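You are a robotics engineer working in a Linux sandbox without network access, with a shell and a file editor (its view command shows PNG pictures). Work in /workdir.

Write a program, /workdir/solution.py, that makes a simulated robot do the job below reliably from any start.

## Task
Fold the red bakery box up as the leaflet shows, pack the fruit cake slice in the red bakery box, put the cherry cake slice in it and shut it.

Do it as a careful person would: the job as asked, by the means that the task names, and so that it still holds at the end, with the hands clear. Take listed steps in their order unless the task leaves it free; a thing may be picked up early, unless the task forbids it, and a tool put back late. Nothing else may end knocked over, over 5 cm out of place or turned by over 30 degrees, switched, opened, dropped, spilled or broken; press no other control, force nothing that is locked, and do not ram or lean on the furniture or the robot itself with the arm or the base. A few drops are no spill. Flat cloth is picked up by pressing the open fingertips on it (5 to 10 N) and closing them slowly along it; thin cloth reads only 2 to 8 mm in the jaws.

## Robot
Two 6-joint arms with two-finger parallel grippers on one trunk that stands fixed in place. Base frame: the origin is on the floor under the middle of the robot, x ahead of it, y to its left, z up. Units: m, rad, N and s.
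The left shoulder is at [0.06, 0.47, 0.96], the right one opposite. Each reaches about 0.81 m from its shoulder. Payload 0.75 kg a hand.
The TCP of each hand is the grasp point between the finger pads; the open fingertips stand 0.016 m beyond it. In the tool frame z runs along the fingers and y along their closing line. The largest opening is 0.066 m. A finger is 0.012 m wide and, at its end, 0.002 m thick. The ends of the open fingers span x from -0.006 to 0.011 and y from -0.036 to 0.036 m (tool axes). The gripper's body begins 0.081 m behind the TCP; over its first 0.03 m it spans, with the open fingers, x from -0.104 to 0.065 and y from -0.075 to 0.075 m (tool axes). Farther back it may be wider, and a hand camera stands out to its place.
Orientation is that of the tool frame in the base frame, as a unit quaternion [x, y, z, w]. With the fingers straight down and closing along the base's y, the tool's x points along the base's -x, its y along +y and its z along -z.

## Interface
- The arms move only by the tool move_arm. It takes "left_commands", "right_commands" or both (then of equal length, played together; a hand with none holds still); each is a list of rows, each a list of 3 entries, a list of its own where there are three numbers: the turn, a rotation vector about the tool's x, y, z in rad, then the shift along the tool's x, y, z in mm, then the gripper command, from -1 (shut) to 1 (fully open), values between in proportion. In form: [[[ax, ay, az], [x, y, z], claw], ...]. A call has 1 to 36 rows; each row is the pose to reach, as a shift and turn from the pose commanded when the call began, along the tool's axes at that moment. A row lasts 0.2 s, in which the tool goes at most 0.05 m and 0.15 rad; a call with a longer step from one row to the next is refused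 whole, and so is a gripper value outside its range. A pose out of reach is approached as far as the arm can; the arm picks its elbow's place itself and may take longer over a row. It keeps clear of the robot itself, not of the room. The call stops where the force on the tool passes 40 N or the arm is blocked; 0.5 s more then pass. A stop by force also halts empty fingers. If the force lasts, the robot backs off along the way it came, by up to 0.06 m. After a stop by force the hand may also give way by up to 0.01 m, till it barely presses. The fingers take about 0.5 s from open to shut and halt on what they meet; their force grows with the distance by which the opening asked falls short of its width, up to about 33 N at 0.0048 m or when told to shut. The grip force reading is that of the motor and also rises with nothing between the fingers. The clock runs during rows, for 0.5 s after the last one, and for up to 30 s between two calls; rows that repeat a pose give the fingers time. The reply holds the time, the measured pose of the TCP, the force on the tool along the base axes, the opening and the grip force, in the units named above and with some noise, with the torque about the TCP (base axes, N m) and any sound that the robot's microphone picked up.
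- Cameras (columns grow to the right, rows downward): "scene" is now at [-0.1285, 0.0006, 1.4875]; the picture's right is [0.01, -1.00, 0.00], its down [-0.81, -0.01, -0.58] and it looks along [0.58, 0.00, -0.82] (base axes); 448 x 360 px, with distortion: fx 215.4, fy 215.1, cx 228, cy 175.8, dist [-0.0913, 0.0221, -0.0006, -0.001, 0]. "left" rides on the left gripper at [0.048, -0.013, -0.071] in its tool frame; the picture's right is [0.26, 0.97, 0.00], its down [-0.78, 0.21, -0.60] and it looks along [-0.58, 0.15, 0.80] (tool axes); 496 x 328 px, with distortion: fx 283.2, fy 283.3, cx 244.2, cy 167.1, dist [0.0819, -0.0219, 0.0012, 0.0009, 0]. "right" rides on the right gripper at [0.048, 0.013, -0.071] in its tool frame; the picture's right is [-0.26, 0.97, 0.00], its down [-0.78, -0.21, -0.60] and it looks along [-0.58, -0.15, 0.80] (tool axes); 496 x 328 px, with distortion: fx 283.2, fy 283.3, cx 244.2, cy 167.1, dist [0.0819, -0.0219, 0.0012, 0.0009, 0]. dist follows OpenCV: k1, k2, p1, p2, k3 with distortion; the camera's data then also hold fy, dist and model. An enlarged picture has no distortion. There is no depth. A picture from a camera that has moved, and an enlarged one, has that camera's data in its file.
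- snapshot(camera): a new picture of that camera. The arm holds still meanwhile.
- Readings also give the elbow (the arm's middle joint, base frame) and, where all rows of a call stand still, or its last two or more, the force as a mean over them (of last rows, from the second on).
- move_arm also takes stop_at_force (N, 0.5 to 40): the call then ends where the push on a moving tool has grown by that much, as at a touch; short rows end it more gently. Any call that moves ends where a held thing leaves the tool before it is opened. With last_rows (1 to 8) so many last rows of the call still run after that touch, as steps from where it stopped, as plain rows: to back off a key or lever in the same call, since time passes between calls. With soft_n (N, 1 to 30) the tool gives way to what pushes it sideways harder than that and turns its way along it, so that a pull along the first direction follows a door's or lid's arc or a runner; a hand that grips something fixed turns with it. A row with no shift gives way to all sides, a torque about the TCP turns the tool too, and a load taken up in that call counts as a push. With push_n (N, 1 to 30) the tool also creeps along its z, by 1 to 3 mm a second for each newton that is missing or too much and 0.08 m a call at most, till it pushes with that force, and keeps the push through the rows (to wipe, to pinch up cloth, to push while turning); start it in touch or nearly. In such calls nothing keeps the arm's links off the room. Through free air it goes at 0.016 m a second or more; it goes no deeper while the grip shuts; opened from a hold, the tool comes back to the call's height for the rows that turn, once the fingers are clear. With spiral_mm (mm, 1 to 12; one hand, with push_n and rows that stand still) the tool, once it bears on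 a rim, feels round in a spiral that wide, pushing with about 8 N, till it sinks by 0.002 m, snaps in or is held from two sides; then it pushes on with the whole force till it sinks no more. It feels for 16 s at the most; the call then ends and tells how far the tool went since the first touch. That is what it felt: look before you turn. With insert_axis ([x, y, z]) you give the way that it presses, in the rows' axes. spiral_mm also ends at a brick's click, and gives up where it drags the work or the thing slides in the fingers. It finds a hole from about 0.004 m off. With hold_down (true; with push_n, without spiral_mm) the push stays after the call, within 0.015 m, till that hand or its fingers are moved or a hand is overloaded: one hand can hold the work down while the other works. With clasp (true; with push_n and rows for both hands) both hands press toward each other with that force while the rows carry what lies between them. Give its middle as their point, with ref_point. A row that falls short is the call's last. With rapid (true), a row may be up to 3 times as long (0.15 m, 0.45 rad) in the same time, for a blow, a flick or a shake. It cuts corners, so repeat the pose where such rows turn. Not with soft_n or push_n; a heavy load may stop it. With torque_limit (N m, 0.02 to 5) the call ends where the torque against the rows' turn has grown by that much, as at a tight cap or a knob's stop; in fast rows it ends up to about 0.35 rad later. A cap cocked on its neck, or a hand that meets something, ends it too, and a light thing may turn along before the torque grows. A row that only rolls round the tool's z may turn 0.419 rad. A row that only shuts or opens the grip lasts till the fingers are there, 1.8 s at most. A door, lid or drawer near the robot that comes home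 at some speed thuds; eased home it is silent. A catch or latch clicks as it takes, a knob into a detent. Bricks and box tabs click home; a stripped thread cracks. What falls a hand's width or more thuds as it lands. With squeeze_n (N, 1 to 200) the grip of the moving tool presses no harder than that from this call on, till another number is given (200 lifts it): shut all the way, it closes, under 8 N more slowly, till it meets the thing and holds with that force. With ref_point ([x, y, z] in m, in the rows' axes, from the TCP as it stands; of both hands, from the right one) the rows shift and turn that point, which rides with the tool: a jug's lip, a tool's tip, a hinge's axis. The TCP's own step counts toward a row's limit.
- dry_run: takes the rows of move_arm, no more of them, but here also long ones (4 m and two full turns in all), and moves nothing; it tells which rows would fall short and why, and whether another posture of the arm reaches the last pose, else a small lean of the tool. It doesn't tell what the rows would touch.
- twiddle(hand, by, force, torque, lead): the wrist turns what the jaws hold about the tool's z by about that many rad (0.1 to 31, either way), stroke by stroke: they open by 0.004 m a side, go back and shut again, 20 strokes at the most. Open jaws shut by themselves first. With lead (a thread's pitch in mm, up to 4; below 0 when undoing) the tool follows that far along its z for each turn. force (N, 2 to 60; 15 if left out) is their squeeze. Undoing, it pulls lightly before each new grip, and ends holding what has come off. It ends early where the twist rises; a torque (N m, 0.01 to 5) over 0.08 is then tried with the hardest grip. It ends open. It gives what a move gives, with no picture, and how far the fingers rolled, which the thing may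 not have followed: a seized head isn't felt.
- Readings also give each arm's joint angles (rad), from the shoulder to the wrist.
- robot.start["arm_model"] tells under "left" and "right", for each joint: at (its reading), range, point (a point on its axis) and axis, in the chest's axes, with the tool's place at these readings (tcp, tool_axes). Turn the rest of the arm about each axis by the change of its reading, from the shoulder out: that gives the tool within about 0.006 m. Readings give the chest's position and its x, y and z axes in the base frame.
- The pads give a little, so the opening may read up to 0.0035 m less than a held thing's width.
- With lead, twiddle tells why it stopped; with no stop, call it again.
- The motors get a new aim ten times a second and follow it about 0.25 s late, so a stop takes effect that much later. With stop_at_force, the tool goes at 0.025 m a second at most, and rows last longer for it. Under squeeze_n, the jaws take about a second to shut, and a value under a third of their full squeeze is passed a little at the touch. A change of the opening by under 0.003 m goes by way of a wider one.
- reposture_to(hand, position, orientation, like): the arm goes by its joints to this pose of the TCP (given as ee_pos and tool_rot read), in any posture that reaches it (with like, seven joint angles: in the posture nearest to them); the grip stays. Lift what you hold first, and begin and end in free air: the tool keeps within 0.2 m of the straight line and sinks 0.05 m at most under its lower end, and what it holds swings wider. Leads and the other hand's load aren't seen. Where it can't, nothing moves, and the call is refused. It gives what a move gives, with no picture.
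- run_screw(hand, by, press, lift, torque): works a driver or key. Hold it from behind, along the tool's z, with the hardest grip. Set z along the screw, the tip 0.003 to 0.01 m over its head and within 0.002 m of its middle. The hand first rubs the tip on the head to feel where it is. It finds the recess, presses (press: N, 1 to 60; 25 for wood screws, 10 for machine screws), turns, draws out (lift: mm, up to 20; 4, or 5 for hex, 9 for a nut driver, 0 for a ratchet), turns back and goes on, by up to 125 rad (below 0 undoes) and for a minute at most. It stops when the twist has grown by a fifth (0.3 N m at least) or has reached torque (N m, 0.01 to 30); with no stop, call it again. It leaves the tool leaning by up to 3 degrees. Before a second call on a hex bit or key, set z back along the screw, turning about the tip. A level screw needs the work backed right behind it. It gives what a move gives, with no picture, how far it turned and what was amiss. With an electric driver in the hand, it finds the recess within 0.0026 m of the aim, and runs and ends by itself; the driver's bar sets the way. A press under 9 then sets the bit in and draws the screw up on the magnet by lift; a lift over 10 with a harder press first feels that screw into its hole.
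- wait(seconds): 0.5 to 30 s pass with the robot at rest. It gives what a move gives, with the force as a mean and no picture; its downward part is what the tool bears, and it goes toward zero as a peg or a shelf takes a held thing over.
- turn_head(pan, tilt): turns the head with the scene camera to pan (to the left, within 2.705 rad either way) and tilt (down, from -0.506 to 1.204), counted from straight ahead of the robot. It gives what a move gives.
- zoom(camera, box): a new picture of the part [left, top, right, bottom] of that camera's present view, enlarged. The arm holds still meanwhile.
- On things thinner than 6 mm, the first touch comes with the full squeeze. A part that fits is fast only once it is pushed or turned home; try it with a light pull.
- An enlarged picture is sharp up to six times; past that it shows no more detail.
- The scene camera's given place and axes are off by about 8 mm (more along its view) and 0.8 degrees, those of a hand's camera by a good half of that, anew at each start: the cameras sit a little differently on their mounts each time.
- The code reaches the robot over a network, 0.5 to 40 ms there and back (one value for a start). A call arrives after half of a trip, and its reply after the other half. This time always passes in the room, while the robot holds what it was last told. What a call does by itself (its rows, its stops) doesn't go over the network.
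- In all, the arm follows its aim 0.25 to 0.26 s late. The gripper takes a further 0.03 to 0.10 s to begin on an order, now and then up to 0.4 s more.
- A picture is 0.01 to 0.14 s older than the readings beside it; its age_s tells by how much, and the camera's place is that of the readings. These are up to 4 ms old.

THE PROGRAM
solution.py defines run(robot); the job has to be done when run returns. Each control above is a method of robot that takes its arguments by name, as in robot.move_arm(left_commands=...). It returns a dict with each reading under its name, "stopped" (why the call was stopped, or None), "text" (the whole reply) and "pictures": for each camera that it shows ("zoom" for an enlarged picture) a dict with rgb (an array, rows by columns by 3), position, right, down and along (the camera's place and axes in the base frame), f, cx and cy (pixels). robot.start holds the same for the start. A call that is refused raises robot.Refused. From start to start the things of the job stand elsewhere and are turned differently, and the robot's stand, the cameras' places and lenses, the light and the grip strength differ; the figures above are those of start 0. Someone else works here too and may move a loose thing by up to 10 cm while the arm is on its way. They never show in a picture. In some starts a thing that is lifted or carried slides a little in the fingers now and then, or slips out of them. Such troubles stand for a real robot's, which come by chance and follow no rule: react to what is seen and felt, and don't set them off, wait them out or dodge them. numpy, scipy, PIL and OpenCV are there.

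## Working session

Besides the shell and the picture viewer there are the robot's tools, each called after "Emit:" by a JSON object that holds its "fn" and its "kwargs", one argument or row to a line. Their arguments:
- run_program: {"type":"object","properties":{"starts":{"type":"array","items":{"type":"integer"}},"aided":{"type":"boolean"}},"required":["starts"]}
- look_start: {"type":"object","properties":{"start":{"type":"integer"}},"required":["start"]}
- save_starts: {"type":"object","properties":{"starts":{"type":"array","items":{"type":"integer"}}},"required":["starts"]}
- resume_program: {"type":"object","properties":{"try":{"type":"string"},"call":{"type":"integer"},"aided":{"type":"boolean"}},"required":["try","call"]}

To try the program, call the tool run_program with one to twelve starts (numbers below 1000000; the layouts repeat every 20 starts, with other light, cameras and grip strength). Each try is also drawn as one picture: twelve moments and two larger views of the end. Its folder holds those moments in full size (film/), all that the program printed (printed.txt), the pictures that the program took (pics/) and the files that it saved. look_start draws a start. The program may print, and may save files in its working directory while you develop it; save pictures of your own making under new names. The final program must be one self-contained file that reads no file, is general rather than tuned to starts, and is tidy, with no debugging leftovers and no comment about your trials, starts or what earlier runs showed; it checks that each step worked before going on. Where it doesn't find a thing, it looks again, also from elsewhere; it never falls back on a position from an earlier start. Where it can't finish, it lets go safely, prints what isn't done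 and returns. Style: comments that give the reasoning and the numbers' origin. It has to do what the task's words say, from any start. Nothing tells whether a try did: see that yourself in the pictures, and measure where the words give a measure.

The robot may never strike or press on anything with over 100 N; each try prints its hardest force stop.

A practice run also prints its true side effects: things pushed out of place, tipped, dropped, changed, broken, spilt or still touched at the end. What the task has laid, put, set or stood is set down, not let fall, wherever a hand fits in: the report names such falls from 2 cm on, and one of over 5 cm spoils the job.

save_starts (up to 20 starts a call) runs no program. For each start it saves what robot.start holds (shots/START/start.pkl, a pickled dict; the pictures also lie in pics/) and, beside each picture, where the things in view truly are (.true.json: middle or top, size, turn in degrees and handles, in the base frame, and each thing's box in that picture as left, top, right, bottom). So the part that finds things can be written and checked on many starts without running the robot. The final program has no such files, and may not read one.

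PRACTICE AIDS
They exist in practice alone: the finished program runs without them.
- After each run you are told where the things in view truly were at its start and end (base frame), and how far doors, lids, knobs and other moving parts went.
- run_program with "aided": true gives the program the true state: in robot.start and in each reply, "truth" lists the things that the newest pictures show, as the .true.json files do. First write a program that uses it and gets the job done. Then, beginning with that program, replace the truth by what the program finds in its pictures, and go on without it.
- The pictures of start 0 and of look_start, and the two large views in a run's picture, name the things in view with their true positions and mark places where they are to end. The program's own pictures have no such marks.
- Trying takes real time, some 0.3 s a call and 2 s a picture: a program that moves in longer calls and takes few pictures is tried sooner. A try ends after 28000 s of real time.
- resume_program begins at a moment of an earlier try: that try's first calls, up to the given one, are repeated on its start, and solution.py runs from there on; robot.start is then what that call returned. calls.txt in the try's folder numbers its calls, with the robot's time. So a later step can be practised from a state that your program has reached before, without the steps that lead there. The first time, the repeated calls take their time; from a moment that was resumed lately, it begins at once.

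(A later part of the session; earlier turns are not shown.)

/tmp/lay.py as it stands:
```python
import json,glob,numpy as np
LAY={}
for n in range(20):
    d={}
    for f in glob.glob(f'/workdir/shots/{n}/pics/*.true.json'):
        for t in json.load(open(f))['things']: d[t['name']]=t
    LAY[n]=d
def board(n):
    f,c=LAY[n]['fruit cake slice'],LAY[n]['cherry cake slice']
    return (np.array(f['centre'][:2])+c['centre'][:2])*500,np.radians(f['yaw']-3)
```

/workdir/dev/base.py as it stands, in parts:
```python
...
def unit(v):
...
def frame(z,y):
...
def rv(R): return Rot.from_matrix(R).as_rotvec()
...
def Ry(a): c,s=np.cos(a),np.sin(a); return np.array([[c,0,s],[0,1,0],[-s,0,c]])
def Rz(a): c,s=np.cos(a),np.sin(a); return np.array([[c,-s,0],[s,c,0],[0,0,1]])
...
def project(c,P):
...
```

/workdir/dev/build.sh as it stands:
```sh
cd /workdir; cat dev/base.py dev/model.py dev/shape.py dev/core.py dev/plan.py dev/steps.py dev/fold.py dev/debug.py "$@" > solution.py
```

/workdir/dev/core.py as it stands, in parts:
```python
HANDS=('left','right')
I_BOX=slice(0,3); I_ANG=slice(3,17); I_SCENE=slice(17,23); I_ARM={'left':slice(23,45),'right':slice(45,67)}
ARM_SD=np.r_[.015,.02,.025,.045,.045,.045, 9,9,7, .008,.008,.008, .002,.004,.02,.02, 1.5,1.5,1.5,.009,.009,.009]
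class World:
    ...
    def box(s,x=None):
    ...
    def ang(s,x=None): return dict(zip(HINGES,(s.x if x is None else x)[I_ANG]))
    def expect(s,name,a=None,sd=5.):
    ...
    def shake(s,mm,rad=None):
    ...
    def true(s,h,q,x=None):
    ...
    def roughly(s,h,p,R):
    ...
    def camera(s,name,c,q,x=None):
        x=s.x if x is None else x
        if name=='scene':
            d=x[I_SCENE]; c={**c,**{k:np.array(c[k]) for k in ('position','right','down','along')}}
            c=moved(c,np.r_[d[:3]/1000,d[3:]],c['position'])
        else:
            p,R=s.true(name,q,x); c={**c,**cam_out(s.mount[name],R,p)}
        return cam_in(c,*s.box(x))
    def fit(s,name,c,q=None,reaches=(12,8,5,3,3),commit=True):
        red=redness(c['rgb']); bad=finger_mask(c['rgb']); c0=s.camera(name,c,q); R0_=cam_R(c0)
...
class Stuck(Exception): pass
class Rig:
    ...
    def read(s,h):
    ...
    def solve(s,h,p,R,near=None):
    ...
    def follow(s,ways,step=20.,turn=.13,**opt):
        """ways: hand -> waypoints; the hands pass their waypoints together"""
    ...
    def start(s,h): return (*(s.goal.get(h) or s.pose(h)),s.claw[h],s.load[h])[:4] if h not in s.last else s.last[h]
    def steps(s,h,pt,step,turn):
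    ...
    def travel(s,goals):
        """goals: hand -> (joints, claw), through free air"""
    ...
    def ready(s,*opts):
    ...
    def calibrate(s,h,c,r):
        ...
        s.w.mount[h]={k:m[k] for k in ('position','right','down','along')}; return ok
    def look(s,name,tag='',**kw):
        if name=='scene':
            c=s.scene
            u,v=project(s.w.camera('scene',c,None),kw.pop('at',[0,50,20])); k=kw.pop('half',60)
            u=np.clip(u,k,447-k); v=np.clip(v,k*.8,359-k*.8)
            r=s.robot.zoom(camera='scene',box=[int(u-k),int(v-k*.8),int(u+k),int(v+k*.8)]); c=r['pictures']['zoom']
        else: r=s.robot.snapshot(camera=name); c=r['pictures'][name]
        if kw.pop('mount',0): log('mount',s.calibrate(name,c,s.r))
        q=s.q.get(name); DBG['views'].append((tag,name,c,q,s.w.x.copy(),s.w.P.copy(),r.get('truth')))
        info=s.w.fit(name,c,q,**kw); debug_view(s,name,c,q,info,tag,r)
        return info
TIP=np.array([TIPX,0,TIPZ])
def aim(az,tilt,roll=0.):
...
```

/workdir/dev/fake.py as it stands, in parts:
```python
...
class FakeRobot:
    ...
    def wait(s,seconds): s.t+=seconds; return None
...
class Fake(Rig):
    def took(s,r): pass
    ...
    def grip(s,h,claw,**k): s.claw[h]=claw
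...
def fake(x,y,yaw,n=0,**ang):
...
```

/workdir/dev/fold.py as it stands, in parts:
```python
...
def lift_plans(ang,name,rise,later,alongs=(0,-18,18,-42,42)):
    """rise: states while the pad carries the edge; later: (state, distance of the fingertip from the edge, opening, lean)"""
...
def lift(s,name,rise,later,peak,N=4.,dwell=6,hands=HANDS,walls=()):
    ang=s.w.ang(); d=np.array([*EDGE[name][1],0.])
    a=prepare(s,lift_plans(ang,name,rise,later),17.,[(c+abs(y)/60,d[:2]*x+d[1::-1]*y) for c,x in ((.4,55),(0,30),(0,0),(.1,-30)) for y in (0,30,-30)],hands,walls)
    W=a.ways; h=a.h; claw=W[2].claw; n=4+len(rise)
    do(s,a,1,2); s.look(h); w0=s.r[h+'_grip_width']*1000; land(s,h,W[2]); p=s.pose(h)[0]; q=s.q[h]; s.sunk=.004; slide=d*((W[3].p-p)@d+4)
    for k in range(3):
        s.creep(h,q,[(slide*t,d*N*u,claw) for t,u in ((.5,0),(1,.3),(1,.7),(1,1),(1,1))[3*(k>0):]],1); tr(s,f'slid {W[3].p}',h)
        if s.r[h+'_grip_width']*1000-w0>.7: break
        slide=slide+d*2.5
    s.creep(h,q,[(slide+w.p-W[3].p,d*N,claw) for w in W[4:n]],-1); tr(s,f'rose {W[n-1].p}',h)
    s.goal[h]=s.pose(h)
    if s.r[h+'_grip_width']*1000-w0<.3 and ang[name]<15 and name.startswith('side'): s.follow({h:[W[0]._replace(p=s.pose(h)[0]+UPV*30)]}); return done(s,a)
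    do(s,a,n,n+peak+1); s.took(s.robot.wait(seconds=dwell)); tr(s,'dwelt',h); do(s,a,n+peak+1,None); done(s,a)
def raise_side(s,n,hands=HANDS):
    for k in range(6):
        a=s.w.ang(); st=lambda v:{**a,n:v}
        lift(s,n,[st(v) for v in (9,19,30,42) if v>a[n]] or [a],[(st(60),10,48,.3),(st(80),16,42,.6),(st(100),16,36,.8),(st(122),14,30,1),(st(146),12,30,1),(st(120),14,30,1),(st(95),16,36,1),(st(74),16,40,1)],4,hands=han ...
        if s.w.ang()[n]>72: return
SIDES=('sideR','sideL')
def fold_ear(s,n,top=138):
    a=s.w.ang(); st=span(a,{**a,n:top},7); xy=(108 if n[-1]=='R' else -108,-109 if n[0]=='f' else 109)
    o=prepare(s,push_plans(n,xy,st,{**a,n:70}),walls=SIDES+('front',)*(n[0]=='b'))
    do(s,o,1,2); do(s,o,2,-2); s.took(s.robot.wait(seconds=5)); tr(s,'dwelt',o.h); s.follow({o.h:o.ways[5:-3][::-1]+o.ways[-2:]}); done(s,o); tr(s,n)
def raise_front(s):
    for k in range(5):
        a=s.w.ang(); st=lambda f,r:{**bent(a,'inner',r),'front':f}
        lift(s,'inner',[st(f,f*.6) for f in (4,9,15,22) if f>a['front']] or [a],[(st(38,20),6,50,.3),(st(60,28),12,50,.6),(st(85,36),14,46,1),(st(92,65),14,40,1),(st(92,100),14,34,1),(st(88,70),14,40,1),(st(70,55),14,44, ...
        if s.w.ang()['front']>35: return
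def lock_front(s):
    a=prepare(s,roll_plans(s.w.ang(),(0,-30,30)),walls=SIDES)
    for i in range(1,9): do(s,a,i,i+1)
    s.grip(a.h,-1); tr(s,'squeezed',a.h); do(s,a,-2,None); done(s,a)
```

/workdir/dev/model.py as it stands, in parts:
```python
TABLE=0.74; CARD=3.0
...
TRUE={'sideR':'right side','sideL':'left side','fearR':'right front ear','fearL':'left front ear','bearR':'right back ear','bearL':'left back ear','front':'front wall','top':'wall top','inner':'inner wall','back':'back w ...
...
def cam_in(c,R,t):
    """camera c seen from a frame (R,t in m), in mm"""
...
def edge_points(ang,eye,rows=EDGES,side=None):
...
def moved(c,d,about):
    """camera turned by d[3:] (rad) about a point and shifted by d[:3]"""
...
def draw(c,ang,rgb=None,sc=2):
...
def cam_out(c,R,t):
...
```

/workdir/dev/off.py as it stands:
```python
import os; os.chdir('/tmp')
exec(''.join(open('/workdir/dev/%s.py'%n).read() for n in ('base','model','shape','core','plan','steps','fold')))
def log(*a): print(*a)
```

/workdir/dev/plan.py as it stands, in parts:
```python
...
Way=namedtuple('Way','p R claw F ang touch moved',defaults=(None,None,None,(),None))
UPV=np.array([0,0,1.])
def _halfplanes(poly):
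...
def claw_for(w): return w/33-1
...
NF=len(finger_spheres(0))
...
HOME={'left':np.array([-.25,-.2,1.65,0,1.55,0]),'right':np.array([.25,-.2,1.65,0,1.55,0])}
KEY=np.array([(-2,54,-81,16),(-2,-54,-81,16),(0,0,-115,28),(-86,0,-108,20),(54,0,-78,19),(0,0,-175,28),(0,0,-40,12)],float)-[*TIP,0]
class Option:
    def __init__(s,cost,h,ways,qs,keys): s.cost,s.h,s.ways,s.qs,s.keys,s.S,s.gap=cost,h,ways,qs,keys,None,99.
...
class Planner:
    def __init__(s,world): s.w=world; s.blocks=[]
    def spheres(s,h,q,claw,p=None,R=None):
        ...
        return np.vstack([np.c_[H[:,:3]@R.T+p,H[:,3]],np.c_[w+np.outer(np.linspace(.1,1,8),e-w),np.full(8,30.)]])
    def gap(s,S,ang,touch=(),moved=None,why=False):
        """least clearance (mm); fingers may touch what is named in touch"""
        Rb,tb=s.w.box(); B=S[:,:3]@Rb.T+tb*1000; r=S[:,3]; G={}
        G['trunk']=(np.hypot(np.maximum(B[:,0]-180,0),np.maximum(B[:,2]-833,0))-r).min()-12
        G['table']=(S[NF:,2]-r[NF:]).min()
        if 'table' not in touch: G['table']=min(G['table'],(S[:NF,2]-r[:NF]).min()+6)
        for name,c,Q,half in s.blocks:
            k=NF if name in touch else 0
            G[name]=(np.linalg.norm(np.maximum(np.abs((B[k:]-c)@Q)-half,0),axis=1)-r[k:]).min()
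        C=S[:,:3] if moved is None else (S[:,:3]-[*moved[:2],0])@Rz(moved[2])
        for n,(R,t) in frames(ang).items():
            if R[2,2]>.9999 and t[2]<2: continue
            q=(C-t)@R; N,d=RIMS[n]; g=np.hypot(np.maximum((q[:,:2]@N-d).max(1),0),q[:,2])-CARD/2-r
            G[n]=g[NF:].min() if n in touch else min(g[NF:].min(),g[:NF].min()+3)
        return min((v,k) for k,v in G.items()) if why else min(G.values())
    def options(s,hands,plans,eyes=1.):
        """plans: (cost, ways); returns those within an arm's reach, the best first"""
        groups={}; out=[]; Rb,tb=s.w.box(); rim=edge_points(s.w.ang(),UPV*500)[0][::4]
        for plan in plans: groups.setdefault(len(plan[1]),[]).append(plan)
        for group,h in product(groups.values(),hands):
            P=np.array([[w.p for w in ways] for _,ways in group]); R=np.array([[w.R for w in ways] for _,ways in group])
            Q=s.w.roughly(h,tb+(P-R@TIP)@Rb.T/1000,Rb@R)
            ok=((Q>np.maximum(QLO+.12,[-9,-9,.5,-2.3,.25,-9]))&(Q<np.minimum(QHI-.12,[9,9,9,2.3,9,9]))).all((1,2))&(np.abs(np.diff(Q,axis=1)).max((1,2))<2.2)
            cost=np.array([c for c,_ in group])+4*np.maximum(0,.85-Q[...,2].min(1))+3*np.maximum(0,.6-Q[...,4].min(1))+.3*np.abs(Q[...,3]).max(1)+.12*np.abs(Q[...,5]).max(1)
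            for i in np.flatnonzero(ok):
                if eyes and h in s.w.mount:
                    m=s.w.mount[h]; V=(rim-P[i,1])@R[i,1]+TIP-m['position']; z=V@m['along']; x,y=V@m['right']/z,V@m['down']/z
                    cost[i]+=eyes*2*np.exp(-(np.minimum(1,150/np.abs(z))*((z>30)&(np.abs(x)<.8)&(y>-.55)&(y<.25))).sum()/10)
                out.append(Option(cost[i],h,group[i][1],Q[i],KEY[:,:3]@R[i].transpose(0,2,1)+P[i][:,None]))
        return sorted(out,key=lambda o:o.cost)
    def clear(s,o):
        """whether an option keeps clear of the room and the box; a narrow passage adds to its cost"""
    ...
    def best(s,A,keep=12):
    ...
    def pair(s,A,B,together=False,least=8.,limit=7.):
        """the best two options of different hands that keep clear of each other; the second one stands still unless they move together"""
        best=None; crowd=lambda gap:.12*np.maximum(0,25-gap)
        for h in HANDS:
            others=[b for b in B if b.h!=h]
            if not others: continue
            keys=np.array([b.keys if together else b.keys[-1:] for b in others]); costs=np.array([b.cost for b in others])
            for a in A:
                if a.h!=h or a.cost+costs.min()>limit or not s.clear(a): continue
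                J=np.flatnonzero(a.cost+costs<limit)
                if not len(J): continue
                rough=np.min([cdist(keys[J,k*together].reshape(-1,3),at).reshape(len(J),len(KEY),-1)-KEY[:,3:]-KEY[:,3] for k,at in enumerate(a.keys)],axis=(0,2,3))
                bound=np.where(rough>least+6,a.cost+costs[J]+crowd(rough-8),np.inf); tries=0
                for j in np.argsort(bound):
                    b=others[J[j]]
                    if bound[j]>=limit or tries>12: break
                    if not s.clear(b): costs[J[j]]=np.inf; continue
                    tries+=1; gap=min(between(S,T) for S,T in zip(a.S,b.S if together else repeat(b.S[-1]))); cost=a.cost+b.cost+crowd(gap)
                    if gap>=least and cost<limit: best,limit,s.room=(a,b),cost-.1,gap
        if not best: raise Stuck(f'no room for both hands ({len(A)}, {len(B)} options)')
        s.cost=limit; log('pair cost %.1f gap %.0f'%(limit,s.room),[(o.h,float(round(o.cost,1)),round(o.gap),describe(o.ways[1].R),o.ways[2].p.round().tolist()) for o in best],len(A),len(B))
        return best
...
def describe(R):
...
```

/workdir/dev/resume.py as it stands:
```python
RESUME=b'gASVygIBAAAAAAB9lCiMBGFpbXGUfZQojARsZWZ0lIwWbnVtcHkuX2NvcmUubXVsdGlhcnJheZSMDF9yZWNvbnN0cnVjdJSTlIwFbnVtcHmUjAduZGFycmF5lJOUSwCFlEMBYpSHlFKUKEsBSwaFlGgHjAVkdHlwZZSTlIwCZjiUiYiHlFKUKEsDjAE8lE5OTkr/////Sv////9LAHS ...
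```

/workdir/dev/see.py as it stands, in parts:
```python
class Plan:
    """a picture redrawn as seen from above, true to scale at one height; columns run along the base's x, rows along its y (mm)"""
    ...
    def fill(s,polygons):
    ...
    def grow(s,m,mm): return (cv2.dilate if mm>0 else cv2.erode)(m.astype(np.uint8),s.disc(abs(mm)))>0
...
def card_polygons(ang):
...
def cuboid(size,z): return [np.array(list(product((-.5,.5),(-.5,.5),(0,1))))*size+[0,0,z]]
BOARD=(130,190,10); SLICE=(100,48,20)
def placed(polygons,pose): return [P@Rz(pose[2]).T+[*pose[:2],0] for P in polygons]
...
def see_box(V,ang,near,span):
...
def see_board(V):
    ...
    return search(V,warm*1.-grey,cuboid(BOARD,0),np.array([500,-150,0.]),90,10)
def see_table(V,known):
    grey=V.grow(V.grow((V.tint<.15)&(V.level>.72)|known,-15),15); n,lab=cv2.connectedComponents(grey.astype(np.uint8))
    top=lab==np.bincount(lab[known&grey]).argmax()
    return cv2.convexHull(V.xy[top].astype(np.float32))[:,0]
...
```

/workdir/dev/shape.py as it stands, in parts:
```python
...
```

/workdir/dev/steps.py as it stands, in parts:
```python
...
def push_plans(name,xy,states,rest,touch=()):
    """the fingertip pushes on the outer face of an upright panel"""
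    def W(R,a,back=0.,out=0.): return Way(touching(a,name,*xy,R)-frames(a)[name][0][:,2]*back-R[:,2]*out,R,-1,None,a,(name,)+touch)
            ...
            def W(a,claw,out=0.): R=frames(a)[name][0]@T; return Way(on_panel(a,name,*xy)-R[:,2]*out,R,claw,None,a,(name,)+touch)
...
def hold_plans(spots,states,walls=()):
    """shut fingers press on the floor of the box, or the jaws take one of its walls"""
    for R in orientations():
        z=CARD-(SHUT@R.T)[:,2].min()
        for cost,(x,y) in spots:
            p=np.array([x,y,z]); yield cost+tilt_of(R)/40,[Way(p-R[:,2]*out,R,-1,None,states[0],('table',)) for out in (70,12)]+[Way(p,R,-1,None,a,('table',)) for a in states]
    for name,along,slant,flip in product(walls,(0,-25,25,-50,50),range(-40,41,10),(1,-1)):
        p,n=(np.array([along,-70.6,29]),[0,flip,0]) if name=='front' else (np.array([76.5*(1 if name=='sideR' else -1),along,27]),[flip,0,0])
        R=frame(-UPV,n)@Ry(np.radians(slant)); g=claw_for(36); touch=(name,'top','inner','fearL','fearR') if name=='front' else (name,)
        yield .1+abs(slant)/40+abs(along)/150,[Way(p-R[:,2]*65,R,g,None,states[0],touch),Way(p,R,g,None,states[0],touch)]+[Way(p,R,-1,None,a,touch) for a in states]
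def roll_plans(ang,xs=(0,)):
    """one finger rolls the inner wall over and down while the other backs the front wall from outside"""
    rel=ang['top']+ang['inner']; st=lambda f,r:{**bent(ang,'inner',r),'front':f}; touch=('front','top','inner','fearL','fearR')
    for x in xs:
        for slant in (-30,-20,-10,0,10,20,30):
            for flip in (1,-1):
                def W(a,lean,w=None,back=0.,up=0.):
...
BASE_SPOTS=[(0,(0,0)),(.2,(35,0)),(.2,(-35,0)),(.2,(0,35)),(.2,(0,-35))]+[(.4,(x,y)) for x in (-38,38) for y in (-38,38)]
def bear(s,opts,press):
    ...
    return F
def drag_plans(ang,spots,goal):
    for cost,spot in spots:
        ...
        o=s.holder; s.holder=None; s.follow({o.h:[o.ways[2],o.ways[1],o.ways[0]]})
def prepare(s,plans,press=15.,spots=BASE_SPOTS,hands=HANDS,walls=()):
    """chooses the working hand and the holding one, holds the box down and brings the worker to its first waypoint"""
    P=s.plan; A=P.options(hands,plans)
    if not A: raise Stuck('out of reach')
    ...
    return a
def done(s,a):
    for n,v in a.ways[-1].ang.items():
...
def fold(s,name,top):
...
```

View /workdir/pics/m.png

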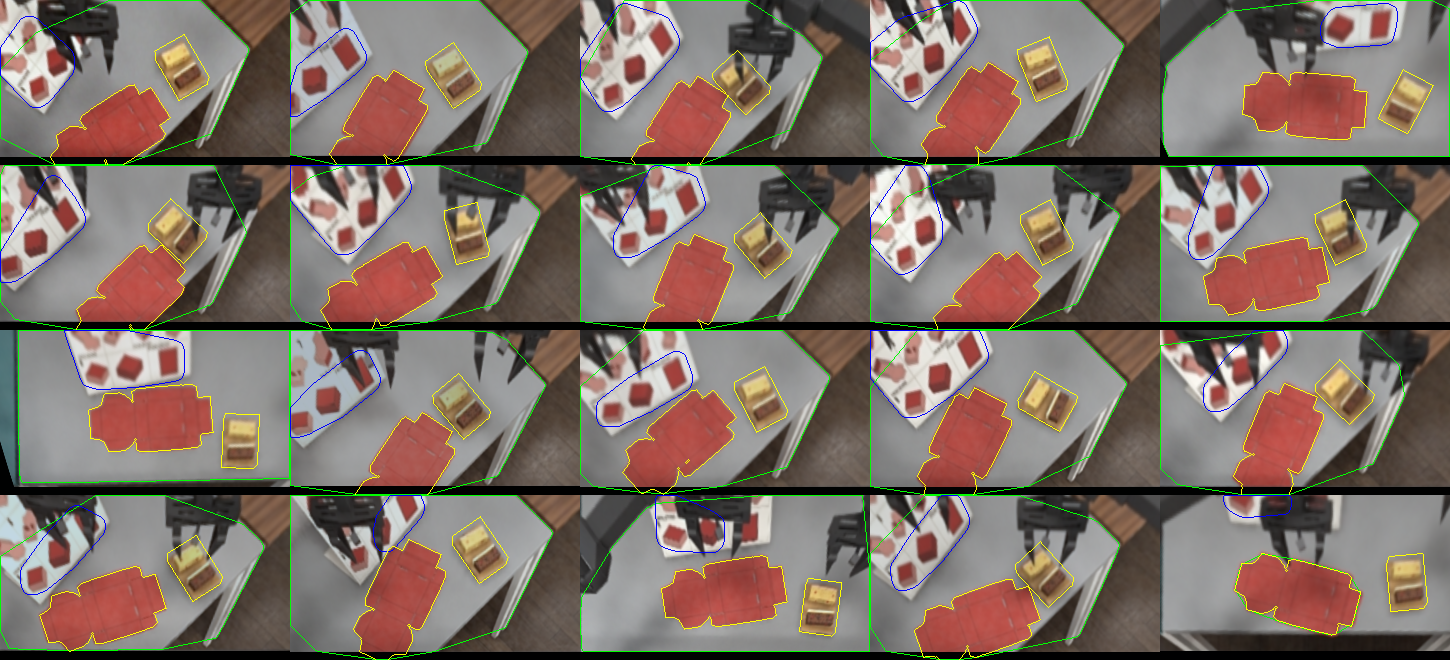

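```bash
cd /workdir; python - <<'E'
s=open('dev/see.py').read()
s=s[:s.index("def see_table")]+'''def hull(V,mask): return cv2.approxPolyDP(cv2.convexHull(V.xy[mask].astype(np.float32)),3,True)[:,0].astype(float)
def part_with(mask,seed):
    n,lab=cv2.connectedComponents(mask.astype(np.uint8))
    return lab==np.bincount(lab[seed&mask]).argmax()
def see_table(V,known):
    return hull(V,part_with(V.grow(V.grow((V.tint<.15)&(V.level>.72)|V.grow(known,8)&~V.dark,-32),32),known))
def see_leaflet(V,known):
    printed=V.grow(V.grow(V.red&~V.grow(known,14),-4),4)
    if printed.sum()*V.res**2<800: return None
    paper=V.grow(V.grow((V.level>1.22)&(V.tint<.3)|(V.rgb[...,2]>1.08*V.rgb[...,0])&(V.level>1),-4),4)&V.grow(printed,70)&~V.grow(known,8)
    return hull(V,part_with(V.grow(printed,70),printed)&(paper|V.grow(printed,25)))
'''
open('dev/see.py','w').write(s)
s=open('dev/plan.py').read()
s=s.replace("s.w=world; s.blocks=[]","s.w=world; s.blocks={}; s.table=None")
old=s[s.index("        for name,c,Q,half in s.blocks:"):s.index("        C=S[:,:3] if moved")]
s=s.replace(old,"""        elif s.table is not None and S[:NF,2].min()<10: G['edge']=s.on_table(B[:NF][S[:NF,2]<10])-5
        for name in s.blocks:
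            k=NF if name in touch else 0; G[name]=(s.distance(name,B[k:]-UPV*TABLE*1000)-r[k:]).min()
""")
s=s.replace("    def gap(s,S,","""    def on_table(s,P): return -(P[:,:2]@s.table[0]-s.table[1]).max()
    def distance(s,name,P):
        (N,d),top,lean=s.blocks[name]; out=(P[:,:2]@N-d).max(1)+lean*P[:,2]; over=P[:,2]-top
        return np.hypot(np.maximum(out,0),np.maximum(over,0))+np.minimum(np.maximum(out,over),0)
    def room(s,pose,rim):
        \"\"\"clearance of the card's outline with the box at that place\"\"\"
        P=rim@Rz(pose[2]).T+[*pose[:2],0]; high=P[P[:,2]>60]
        return min([s.distance(n,P).min() for n in s.blocks]+[high[:,0].min(initial=999)-195,s.on_table(pose[None])-70])
    def gap(s,S,""")
s=s.replace("best,limit,s.room=(a,b),cost-.1,gap","best,limit,s.apart=(a,b),cost-.1,gap").replace("(limit,s.room)","(limit,s.apart)")
# stacked plans
old=s[s.index("        groups={}; out=[]"):s.index("            Q=s.w.roughly(h,tb")]
s=s.replace(old,"""        out=[]; Rb,tb=s.w.box(); rim=outline(s.w.ang())[::4]
        for (group,P,R),h in product((plans if isinstance(plans,Plans) else Plans(plans)).groups,hands):
""")
s=s.replace("class Option:","""def outline(ang): return edge_points(ang,UPV*500)[0]
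class Plans:
    def __init__(s,plans):
        groups={}
        for plan in plans: groups.setdefault(len(plan[1]),[]).append(plan)
        s.groups=[(g,np.array([[w.p for w in ways] for _,ways in g]),np.array([[w.R for w in ways] for _,ways in g])) for g in groups.values()]
class Option:""")
s=s.replace("""        s.cost=limit; log('pair cost""","""        s.cost=limit; log2('pair cost""")
open('dev/plan.py','w').write(s)

s=open('dev/steps.py').read()
old=s[s.index("    for name,along,slant,flip in product(walls"):s.index("def roll_plans")]
s=s.replace(old,"""    for cost,ways in wall_grips(states[0],walls): yield cost,ways+[ways[2]._replace(ang=a) for a in states[1:]]
def wall_grips(ang,walls):
    for name,along,slant,flip in product(walls,(0,-25,25,-50,50),range(-40,41,10),(1,-1)):
        p,n=(np.array([along,-70.6,29]),[0,flip,0]) if name=='front' else (np.array([76.5*(1 if name=='sideR' else -1),along,27]),[flip,0,0])
        R=frame(-UPV,n)@Ry(np.radians(slant)); g=claw_for(36); touch=(name,'top','inner','fearL','fearR') if name=='front' else (name,)
        yield .1+abs(slant)/40+abs(along)/150,[Way(p-R[:,2]*65,R,g,None,ang,touch),Way(p,R,g,None,ang,touch),Way(p,R,-1,None,ang,touch)]
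def standing(ang): return tuple(n for n in SIDES if ang[n]>70)+('front',)*int(ang['inner']>80)
SIDES=('sideR','sideL')
""")
old=s[s.index("def drag_plans"):s.index("def done(")]
s=s.replace(old,'''def move_plans(ang,goal):
    """the box is led by a standing wall; while it is flat, a fingertip slides it"""
    def along(w,t,turn): return w._replace(p=Rz(goal[2]*t)@w.p+[*goal[:2]*t,0],R=Rz(turn*t)@w.R,moved=goal*t)
    for cost,ways in wall_grips(ang,standing(ang)):
        yield cost,ways+[along(ways[2],t,goal[2]) for t in (.33,.67,1)]+[along(w,1,goal[2]) for w in ways[1::-1]]
    if not standing(ang):
        for cost,ways in hold_plans([(0,(0,30)),(.2,(0,0))],[ang]):
            yield cost,ways+[along(ways[2],t,0) for t in (.33,.67,1)]+[along(w,1,0) for w in ways[1::-1]]
def relative(pose,to): return np.r_[Rz(-pose[2])[:2,:2]@(to[:2]-pose[:2]),to[2]-pose[2]]
def move_box(s,a):
    let_go(s); h=a.h; W=a.ways; s.travel({h:(s.solve(h,W[0].p,W[0].R,a.qs[0]),W[0].claw),OTHER[h]:(HOME[OTHER[h]],1)}); s.look(h); s.follow({h:W[1:2]})
    if W[2].touch[0]=='table': F=-UPV*bear(s,[a],15)[h]+unit(W[5].p-W[2].p)*5
    else: s.grip(h,-1); F=UPV*0
    p0,R0_=s.pose(h); s.follow({h:[w._replace(F=F) for w in W[3:6]]},step=12,turn=.08); tr(s,f'led {W[5].p}',h); p1,R1=s.pose(h); s.follow({h:W[6:]})
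    turn=rv(R1@R0_.T)[2]*(W[2].touch[0]!='table'); x=s.w.x
    x[:2]+=(Rz(x[2])@(p1-Rz(turn)@p0))[:2]; x[2]+=turn; s.w.shake(6,.05); s.goal.clear(); find_box(s); s.look(h); tr(s,f'moved {x[:2]} {np.degrees(x[2]):.0f}')
def scene_plan(s,half=85):
    c=s.zoom_scene([0,50,20],half)
    return c,Plan(s.w.scene(c),s.w.x[:2]-360,s.w.x[:2]+420,2.5)
def find_box(s,span=24):
    c,V=scene_plan(s); pose,seen,missing=see_box(V,s.w.ang(),s.w.x[:3],span); d=relative(s.w.x[:3],pose); log('box off',d*[1,1,57.3],round(seen,2),round(missing,2))
    if np.linalg.norm(d*[1,1,150])>8: s.w.x[:3]=pose; s.w.shake(6,.03); s.goal.clear()
    s.fit('scene',c,reaches=(8,5,3,3))
def let_go(s):
    if s.holder:
        o=s.holder; s.holder=None; s.follow({o.h:[o.ways[2],o.ways[1],o.ways[0]]})
def places(s,ideal,rims):
    """places for the box with a free way to them, the nearest to the ideal one first"""
    P=s.plan; here=s.w.x[:3].copy(); now=outline(s.w.ang())[::2]; least=min(5,P.room(here,now)-3); tried=[]
    grid=np.array(list(product(range(310,480,10),range(0,240,10),np.radians(np.arange(-20,61,6)) if standing(s.w.ang()) else [here[2]])))
    for pose in grid[np.argsort(np.linalg.norm((grid-[*ideal[:2],np.radians(ideal[2])])*[1,1,150],axis=1))]:
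        if all(np.linalg.norm((pose-p)*[1,1,150])>24 for p in tried) and P.room(pose,rims)>10 and all(P.room(here+(pose-here)*t,now)>least for t in (.2,.4,.6,.8)):
            tried.append(pose); yield pose
def arrange(s,choose,states,ideal,good=3.):
    """choose() gives the hands' parts and their cost; the box is moved first where that is clearly better"""
    P=s.plan; rims=np.vstack([outline(a)[::2] for a in states])
    def rate(pose):
        here=s.w.x[:3].copy(); s.w.x[:3]=pose
        try: return choose()
        except Stuck: return np.inf,None
        finally: s.w.x[:3]=here
    for attempt in range(4):
        here=s.w.x[:3].copy(); cost,parts=rate(here) if P.room(here,rims)>3 or len(states)<2 else (np.inf,None); best=cost-.7,None
        if cost<good+attempt: return parts
        for pose in islice(places(s,ideal,rims),12):
            c=rate(pose)[0]
            if c<best[0]:
                lead=P.best(P.options(HANDS,move_plans(s.w.ang(),relative(here,pose)),.5))
                if lead: best=c,lead[0],pose
            if best[0]<good-.3 and best[1]: break
        if not best[1]: break
        log('arrange %.1f -> %.1f'%(cost,best[0]),best[2]*[1,1,57.3],best[1].h,round(best[1].cost,1)); move_box(s,best[1]); parts=None
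    parts=parts or rate(s.w.x[:3].copy())[1]
    if not parts: raise Stuck('no place for the box at which both hands reach it')
    return parts
def prepare(s,plans,ideal,press=15.,spots=BASE_SPOTS,hands=HANDS,walls=None,good=3.):
    """chooses the working hand and the holding one, holds the box down and brings the worker to its first waypoint"""
    P=s.plan; plans=list(plans); st=[x.ang for x in plans[0][1]]; st=[st[0],st[len(st)//2],st[-3],st[-1]]; walls=standing(st[0]) if walls is None else walls
    plans=Plans(plans); holds=Plans(hold_plans(spots,st,walls)); here=s.w.x[:3].copy()
    def choose():
        A=P.options(hands,plans); B=P.options({OTHER[a.h] for a in A},holds,0); o=s.holder
        if o and np.array_equal(s.w.x[:3],here) and (o.ways[2].touch[0] in walls or any(np.abs(o.ways[2].p[:2]-x).max()<1 for _,x in spots)):
            B=P.options([o.h],[(-1.,o.ways[:2]+[o.ways[2]._replace(ang=x) for x in st])],0)+B
        pair=P.pair(A,B); return P.cost,pair
    a,b=arrange(s,choose,st,ideal,good); o=s.holder; log('do',[(o.h,float(round(o.cost,1)),round(o.gap),describe(o.ways[1].R),o.ways[2].p.round().tolist()) for o in (a,b)],round(P.cost,1))
    if o and b.ways[1] is o.ways[1]: s.ready(a)
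    else: let_go(s); s.ready(a,b); s.look(a.h); s.look(b.h)
    if s.holder is None or s.press==0:
        if b.ways[2].touch[0]=='table': s.follow({b.h:[b.ways[1]]}); bear(s,[b],press)
        else: s.follow({b.h:[b.ways[1]]}); s.grip(b.h,-1); s.follow({b.h:[b.ways[2]._replace(F=-UPV*8)]}); s.press=8; tr(s,'pinched',b.h)
        s.holder=b; s.w.shake(3,.02)
    s.look(a.h)
    return a
''')
s+='''def see_room(s,c):
    V=Plan(s.w.scene(c),(200,-520),(860,640),4.); board=see_board(V)[0]; P=s.plan
    known=V.fill(placed(card_polygons(s.w.ang()),s.w.x[:3])+placed(cuboid((*BOARD[:2],30),0),board))>0
    P.table=_halfplanes(see_table(V,known)); leaflet=see_leaflet(V,known); s.board=board
    flat=lambda size:_halfplanes(placed(cuboid(size,0),board)[0][[0,2,6,4],:2])
    P.blocks={'board':(flat(BOARD),10,0),'slices':(flat((108,146,0)),30,0)}
    if leaflet is not None: P.blocks['leaflet']=(_halfplanes(leaflet),300,.25)
'''
open('dev/steps.py','w').write(s)

s=open('dev/core.py').read()
s=s.replace("HANDS=('left','right')\n","HANDS=('left','right'); OTHER=dict(zip(HANDS,HANDS[::-1]))\n")
s=s.replace("""        if name=='scene':
            d=x[I_SCENE]; c={**c,**{k:np.array(c[k]) for k in ('position','right','down','along')}}
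            c=moved(c,np.r_[d[:3]/1000,d[3:]],c['position'])
        else:
            p,R=s.true(name,q,x); c={**c,**cam_out(s.mount[name],R,p)}
        return cam_in(c,*s.box(x))
""","""        return cam_in(s.scene(c,x) if name=='scene' else s.hand_camera(name,c,q,x),*s.box(x))
    def scene(s,c,x=None):
        d=(s.x if x is None else x)[I_SCENE]; c={**c,**{k:np.array(c[k]) for k in ('position','right','down','along')}}
        return moved(c,np.r_[d[:3]/1000,d[3:]],c['position'])
    def hand_camera(s,h,c,q,x=None):
        p,R=s.true(h,q,x); return {**c,**cam_out(s.mount[h],R,p)}
""")
old=s[s.index("    def look(s,name"):s.index("TIP=np.array")]
s=s.replace(old,"""    def zoom_scene(s,at,half):
        u,v=project(s.w.camera('scene',s.scene,None),at); u=np.clip(u,half,447-half); v=np.clip(v,half*.8,359-half*.8)
        return s.picture(s.robot.zoom(camera='scene',box=[int(u-half),int(v-half*.8),int(u+half),int(v+half*.8)]),'zoom')
    def picture(s,r,name): return r['pictures'][name]
    def snapshot(s,name): return s.picture(s.robot.snapshot(camera=name),name)
    def fit(s,name,c,**kw): return s.w.fit(name,c,s.q.get(name),**kw)
    def look(s,name,mount=False,**kw):
        c=s.zoom_scene([0,50,20],65) if name=='scene' else s.snapshot(name)
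        if mount: log('mount',s.calibrate(name,c,s.r))
        return s.fit(name,c,**kw)
""")
open('dev/core.py','w').write(s)
s=open('dev/fold.py').read()
s=s.replace("SIDES=('sideR','sideL')\n","")
s=s.replace("hands=HANDS,walls=()):\n    ang=s.w.ang(); d=","hands=HANDS,walls=None):\n    ang=s.w.ang(); d=").replace("lift_plans(ang,name,rise,later),17.,","lift_plans(ang,name,rise,later),IDEAL[name],17.,")
s=s.replace("push_plans(n,xy,st,{**a,n:70}),walls=SIDES+('front',)*(n[0]=='b'))","push_plans(n,xy,st,{**a,n:70}),IDEAL[n[:4]])").replace("roll_plans(s.w.ang(),(0,-30,30)),walls=SIDES)","roll_plans(s.w.ang(),(0,-30,30)),IDEAL['inner'])").replace(",N=3,walls=SIDES)",",N=3)")
s=s.replace("4,hands=hands)","4,hands=hands,walls=())")
s="IDEAL={'sideR':(395,125,25),'sideL':(405,100,18),'fear':(380,105,4),'inner':(380,100,4),'bear':(370,80,0),'flap':(370,80,0)}\n"+s
open('dev/fold.py','w').write(s)
E
cat > dev/debug.py <<'E'
DBG={'views':[],'n':0,'f':open('log.txt','w'),'states':{},'t':{}}
np.set_printoptions(precision=1)
def log(*a): print(*a,file=DBG['f'],flush=True)
def log2(*a): pass
def true_angles(r):
    d={t['name']:t for t in r.get('truth') or []}
    return {n:d['red bakery box '+v]['now'] for n,v in TRUE.items() if 'red bakery box '+v in d},d.get('red bakery box')
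def changed(a):
    old=DBG.setdefault('seen',{}); new={k:v for k,v in a.items() if abs(v-old.get(k,0))>1.4}; old.update(new)
    return ' '.join(f'{k}={v:.0f}' for k,v in new.items())
def tr(s,tag='',h=None):
    a,b=true_angles(s.r); b=f"<{b['centre'][0]*1000:.0f} {b['centre'][1]*1000:.0f} {b['yaw']:.0f} t{b['tilt']}>" if b else ''; same=b==DBG.get('b'); DBG['b']=b
    log(f'#{s.calls}',tag,changed(a),'' if same else b,f"{s.pose(h)[0]} F{np.round(s.r[h+'_ft_force']).astype(int)} w{s.r[h+'_grip_width']*1000:.1f}" if h else '')
def snap(s):
    DBG['states'][s.calls]=pickle.dumps({k:v for k,v in s.__dict__.items() if k not in('robot','r','w','plan')}|{'holder':s.holder and (s.holder.cost,s.holder.h,[tuple(x) for x in s.holder.ways]),'w':s.w.__dict__,'room':(s.plan.blocks,s.plan.table)})
_took,_fit=Rig.took,Rig.fit
def _took2(s,r): _took(s,r); snap(s)
def _picture(s,r,name):
    s.calls+=1; snap(s)
    if 'truth' in r: s.r['truth']=r['truth']
    return r['pictures'][name]
def _fit2(s,name,c,**k):
    DBG['n']+=1; q=s.q.get(name); DBG['views'].append((s.calls,name,c,q,s.w.x.copy(),s.w.P.copy(),s.r.get('truth'),dict(s.w.mount))); info=_fit(s,name,c,**k); snap(s)
    cv2.imwrite(f"v{s.calls:03d}_{name}.jpg",draw(s.w.camera(name,c,q),s.w.ang())[...,::-1]); return info
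Rig.took,Rig.picture,Rig.fit=_took2,_picture,_fit2
def save_state(s):
    pickle.dump(DBG['views'],open('views.pkl','wb')); pickle.dump(DBG['states'],open('states.pkl','wb'))
class Timed:
    def __init__(s,r): s.r=r; s.start=r.start; s.Refused=r.Refused
    def __getattr__(s,n):
        def f(**k):
            t=time.time(); o=getattr(s.r,n)(**k); e=DBG['t'].setdefault(n,[0,0]); e[0]+=1; e[1]+=round(time.time()-t); return o
        return f
def resumed(robot):
    import base64
    d=pickle.loads(base64.b64decode(RESUME)); w=World.__new__(World); w.__dict__.update(d.pop('w')); s=Rig.__new__(Rig); s.plan=Planner(w); room=d.pop('room',None); s.__dict__.update(d); s.holder=s.holder and Option(*s.holder[:2],[Way(*x) for x in s.holder[2]],None,None); s.w=w; s.robot=robot; s.r=robot.start
    if 'left_ee_pos' not in s.r: s.took(robot.wait(seconds=.5))
    if room: s.plan.blocks,s.plan.table=room
    else: see_room(s,s.snapshot('scene'))
    return s
def shot(s,tag,at=(0,0,20),k=45): cv2.imwrite(f's_{tag}.jpg',s.zoom_scene(at,k)['rgb'][...,::-1])
def sync(s):
    a,b=true_angles(s.r)
    for n,v in a.items(): s.w.expect(n,v,1.)
def run(robot):
    t0=time.time(); robot=Timed(robot); s=resumed(robot) if 'RESUME' in globals() else begin(robot)
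    try: test(s)
    except Exception: import traceback; log(traceback.format_exc()[-400:])
    finally: save_state(s); log(round(time.time()-t0),s.r['time_s'],DBG['t'])
E
sed -i 's#dev/plan.py dev/steps.py#dev/plan.py dev/see.py dev/steps.py#' dev/build.sh; sed -i "s/'plan','steps'/'plan','see','steps'/" dev/off.py; echo "def log2(*a): pass" >> dev/off.py
cat > dev/last.sh <<'E'
d=$(ls -dt /workdir/runs/* | head -1); echo $d; sed -e 's/  */ /g' -e 's/\[ /[/g' -e 's/ \]/]/g' -e 's/\.0\([],]\)/\1/g' $d/log.txt | cut -c1-${1:-200}; tail -4 $d/printed.txt | cut -c1-200; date
E
cat >> dev/fake.py <<'E'
exec(open('/tmp/lay.py').read())
def find_box(s,*a): pass
def layout(n):
    t=LAY[n]['red bakery box']; s=fake(t['centre'][0]*1000,t['centre'][1]*1000,t['yaw'],n); c=s.robot.start['pictures']['scene']
    b=see_box(Plan(c,(200,-520),(860,640),4.),{},np.array([420,100,0.]),180)[0]; s.w.x[17:19]=s.w.x[:2]-b[:2]; see_room(s,c)
    return s
E
cat > /tmp/all.py <<'E'
import sys
exec(open('/workdir/dev/fake.py').read())
out=[]
def log(*a):
    if a[0].startswith('arrange'): out.append('>(%d,%d,%d)%s'%(*a[1],a[2][0]))
    if a[0]=='do': out.append('%s%.1f'%(a[1][0][0][0],a[2]))
for n in map(int,sys.argv[1:]):
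    out.clear(); t0=time.time(); s=layout(n)
    try:
        for x in SIDES[::1 if s.w.x[2]>.3 else -1]: raise_side(s,x); s.w.expect(x,80)
        for x in ('fearR','fearL'): fold_ear(s,x); s.w.expect(x,79)
        raise_front(s); lock_front(s)
        for x in SIDES+('fearR','fearL'): s.w.expect(x,90)
        for x in ('bearR','bearL'): fold_ear(s,x); s.w.expect(x,79)
    except Stuck as e: out.append(str(e))
    print(n,*out,'|',round(time.time()-t0),round(s.robot.t),flush=True)
E
export OMP_NUM_THREADS=1; (timeout 550 python /tmp/all.py 0 1 2 3 4 5 6 7 8 9 > /tmp/m1.txt 2>&1 & timeout 550 python /tmp/all.py 10 11 12 13 14 15 16 17 18 19 > /tmp/m2.txt 2>&1; wait); cat /tmp/m1.txt /tmp/m2.txt
```

```text
0 l2.3 >(410,130,22)l r2.6 >(370,110,4)l r1.3 r1.1 r2.8 r2.0 l1.4 l0.9 | 18 202
1 >(350,170,59)l l2.1 r3.8 >(340,160,4)l r1.7 r1.7 r2.9 r2.2 l2.0 l1.0 | 24 186
2 >(350,220,58)l l2.7 >(320,190,46)l r3.5 >(320,190,4)l r1.8 >(320,200,16)l r2.2 r2.6 >(350,120,4)l r2.1 l1.3 l1.7 | 31 224
3 >(390,180,56)l l2.4 >(370,180,34)l r3.7 >(340,150,-2)l r1.3 r2.8 >(350,90,-2)l r2.6 r1.5 l1.2 l0.4 | 25 222
4 l2.5 >(370,120,22)l l2.8 >(380,100,4)l r1.3 r1.1 r1.0 r1.1 l1.3 l0.5 | 24 194
5 l2.0 >(360,120,34)l r3.0 >(370,120,4)l r1.4 r1.1 r2.3 r1.1 l1.4 l0.7 | 24 193
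6 >(390,160,29)l l2.5 r5.0 >(360,150,4)l r1.7 r0.9 >(360,60,4)l r2.6 r1.6 l1.2 l0.4 | 30 208
7 l2.7 >(380,130,28)l r2.8 >(380,120,4)l r1.4 r1.1 r2.4 r1.2 l1.6 l0.8 | 24 193
8 l2.2 >(390,140,28)l r2.6 >(360,130,4)l r1.4 r1.6 r2.7 r2.3 l1.4 l0.6 | 19 204
9 r4.4 >(370,110,22)l l3.0 >(380,120,4)l r1.4 r1.1 r1.1 r1.2 l1.6 l0.7 | 30 191
10 >(430,80,3)r r2.6 >(370,120,22)l l2.8 >(380,100,4)l r1.3 r1.1 r1.0 r1.1 l1.3 l0.5 | 29 205
11 l2.2 r2.8 l1.8 r1.0 r2.7 r1.7 l1.5 >(370,80,-2)l l1.6 | 23 192
12 >(400,140,39)l l2.0 r3.9 >(370,120,-2)l r1.3 r1.7 r3.0 r2.4 l1.5 l0.5 | 25 205
13 >(370,140,63)l l2.1 r3.0 >(360,120,4)l r1.3 r1.4 r1.2 r0.9 l1.5 l0.7 | 17 191
14 l2.3 >(390,130,22)l r2.7 >(380,100,4)l r1.3 r1.1 r2.2 r2.0 l1.3 l0.5 | 20 207
15 >(390,110,17)l r2.6 l5.4 >(380,100,4)l r1.3 r1.1 r1.0 r1.1 l1.3 l0.5 | 26 192
16 >(400,120,64)l l2.0 r5.3 >(380,100,4)l r1.3 r1.0 r2.8 r1.9 l1.3 l0.5 | 30 202
17 r2.6 >(370,120,22)l l2.8 >(380,100,4)l r1.3 r1.0 r2.2 r1.9 l1.3 l0.5 | 24 207
18 >(360,160,19)l l2.6 >(360,150,40)l r2.8 >(340,140,4)l r1.5 r2.0 r2.8 r2.7 l1.7 l1.3 | 24 204
19 l3.2 >(370,120,22)l l2.9 >(380,100,4)l r1.3 r1.0 r1.0 r1.1 l1.3 l0.5 | 31 194
```

```bash
cd /workdir; cat > dev/e1.py <<'E'
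def need(s,n,v):
    a=true_angles(s.r)[0].get(n)
    if a is not None and a<v: raise Stuck(f'{n} {a}')
E
sed -i 's/^def raise_front(s):/def raise_front(s,tries=2):/; s/    for k in range(5):/    for k in range(tries):/' dev/fold.py
cat dev/e1.py >> dev/debug.py; cat > dev/e1.py <<'E'
def test(s):
    sync(s); fold_ear(s,'fearR'); need(s,'fearR',65); raise_front(s); shot(s,'front'); need(s,'front',30); lock_front(s); shot(s,'locked')
E
sh dev/build.sh dev/resume.py dev/e1.py
```

```text
(no output)
```

Emit:
{"fn": "resume_program", "kwargs": {
  "try": "044_start0",
  "call": 91,
  "aided": true
}}

```text
start 0: the program ran to its end; ended at 252 s after 63 calls; force stops 0; side effects: sb box right side is still touched; picture: runs/049_start0/film.png
truly, at the start (base frame, m): red bakery box middle [0.351, 0.151, 0.741], turned 32.0 degrees; fruit cake slice middle [0.536, -0.107, 0.76], turned -56.0 degrees; red bakery box inside top [0.35, 0.153, 0.743], turned 32.0 degrees; cherry cake slice middle [0.613, -0.061, 0.76], turned -63.0 degrees; red bakery box back wall middle [0.298, 0.236, 0.741], turned to -0.0 degrees (shut 90.0, open 0.0); red bakery box left side middle [0.264, 0.097, 0.741], turned to -0.0 degrees (shut 90.0, open 0.0); red bakery box left back ear middle [0.212, 0.182, 0.741], turned to 0.0 degrees (shut 90.0, open 0.0); red bakery box front wall middle [0.404, 0.067, 0.741], turned to -0.0 degrees (shut 90.0, open 0.0); red bakery box right side middle [0.438, 0.205, 0.741], turned to -0.0 degrees (shut 90.0, open 0.0); red bakery box right back ear middle [0.385, 0.29, 0.741], turned to 0.0 degrees (shut 90.0, open 0.0); red bakery box left front ear middle [0.317, 0.013, 0.741], turned to -0.0 degrees (shut 90.0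, open 0.0); red bakery box wall top middle [0.419, 0.042, 0.741], turned to -0.0 degrees (shut 90.0, open 0.0); red bakery box lid middle [0.248, 0.316, 0.741], turned to 0.0 degrees (shut 90.0, open 0.0); red bakery box right front ear middle [0.49, 0.12, 0.741], turned to -0.0 degrees (shut 90.0, open 0.0); red bakery box inner wall middle [0.434, 0.018, 0.741], turned to 0.0 degrees (shut 90.0, open 0.0); red bakery box right lid wing middle [0.324, 0.367, 0.741], turned to 0.0 degrees (shut 90.0, open 0.0)
truly, at the end (base frame, m): red bakery box middle [0.379, 0.103, 0.742], turned 6.0 degrees; fruit cake slice middle [0.536, -0.109, 0.76], turned -56.0 degrees; red bakery box inside top [0.379, 0.104, 0.743], turned 6.0 degrees; cherry cake slice middle [0.613, -0.062, 0.76], turned -63.0 degrees; red bakery box right side middle [0.455, 0.11, 0.768], turned to 89.7 degrees (shut 90.0, open 0.0); red bakery box inner wall middle [0.387, 0.019, 0.805], turned to 33.2 degrees (shut 90.0, open 0.0); red bakery box left front ear middle [0.335, 0.022, 0.771], turned to 80.7 degrees (shut 90.0, open 0.0); red bakery box wall top middle [0.389, -0.002, 0.785], turned to 54.9 degrees (shut 90.0, open 0.0); red bakery box right back ear middle [0.447, 0.209, 0.767], turned to -3.0 degrees (shut 90.0, open 0.0); red bakery box front wall middle [0.388, 0.013, 0.762], turned to 51.8 degrees (shut 90.0, open 0.0); red bakery box right front ear middle [0.433, 0.035, 0.768], turned to 87.1 degrees (shut 90.0, open 0.0); red bakery box left side middle [0.299, 0.095, 0.767], turned to 81.4 degrees (shut 90.0, open 0.0); red bakery box back wall middle [0.369, 0.202, 0.742], turned to -0.0 degrees (shut 90.0, open 0.0); red bakery box left back ear middle [0.289, 0.193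, 0.767], turned to -0.2 degrees (shut 90.0, open 0.0); red bakery box right lid wing middle [0.45, 0.308, 0.742], turned to 0.5 degrees (shut 90.0, open 0.0); red bakery box lid middle [0.36, 0.296, 0.742], turned to 0.0 degrees (shut 90.0, open 0.0)
truly, parts that move: red bakery box back wall turns from 90 (shut) to 0 (open) degrees: -0 at the start, -0.3 to 0.1 on the way, -0 at the end; red bakery box left side turns from 90 (shut) to 0 (open) degrees: -0 at the start, -0 to 91.2 on the way, 81.4 at the end; red bakery box left back ear turns from 90 (shut) to 0 (open) degrees: 0 at the start, -0.3 to 0 on the way, -0.2 at the end; red bakery box front wall turns from 90 (shut) to 0 (open) degrees: -0 at the start, -0 to 90.5 on the way, 51.8 at the end; red bakery box right side turns from 90 (shut) to 0 (open) degrees: -0 at the start, -0 to 90.1 on the way, 89.7 at the end; red bakery box right back ear turns from 90 (shut) to 0 (open) degrees: 0 at the start, -3 to 0 on the way, -3 at the end; red bakery box left front ear turns from 90 (shut) to 0 (open) degrees: -0 at the start, -0 to 102.5 on the way, 80.7 at the end; red bakery box wall top turns from 90 (shut) to 0 (open) degrees: -0 at the start, -0 to 96.9 on the way, 54.9 at the end
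```

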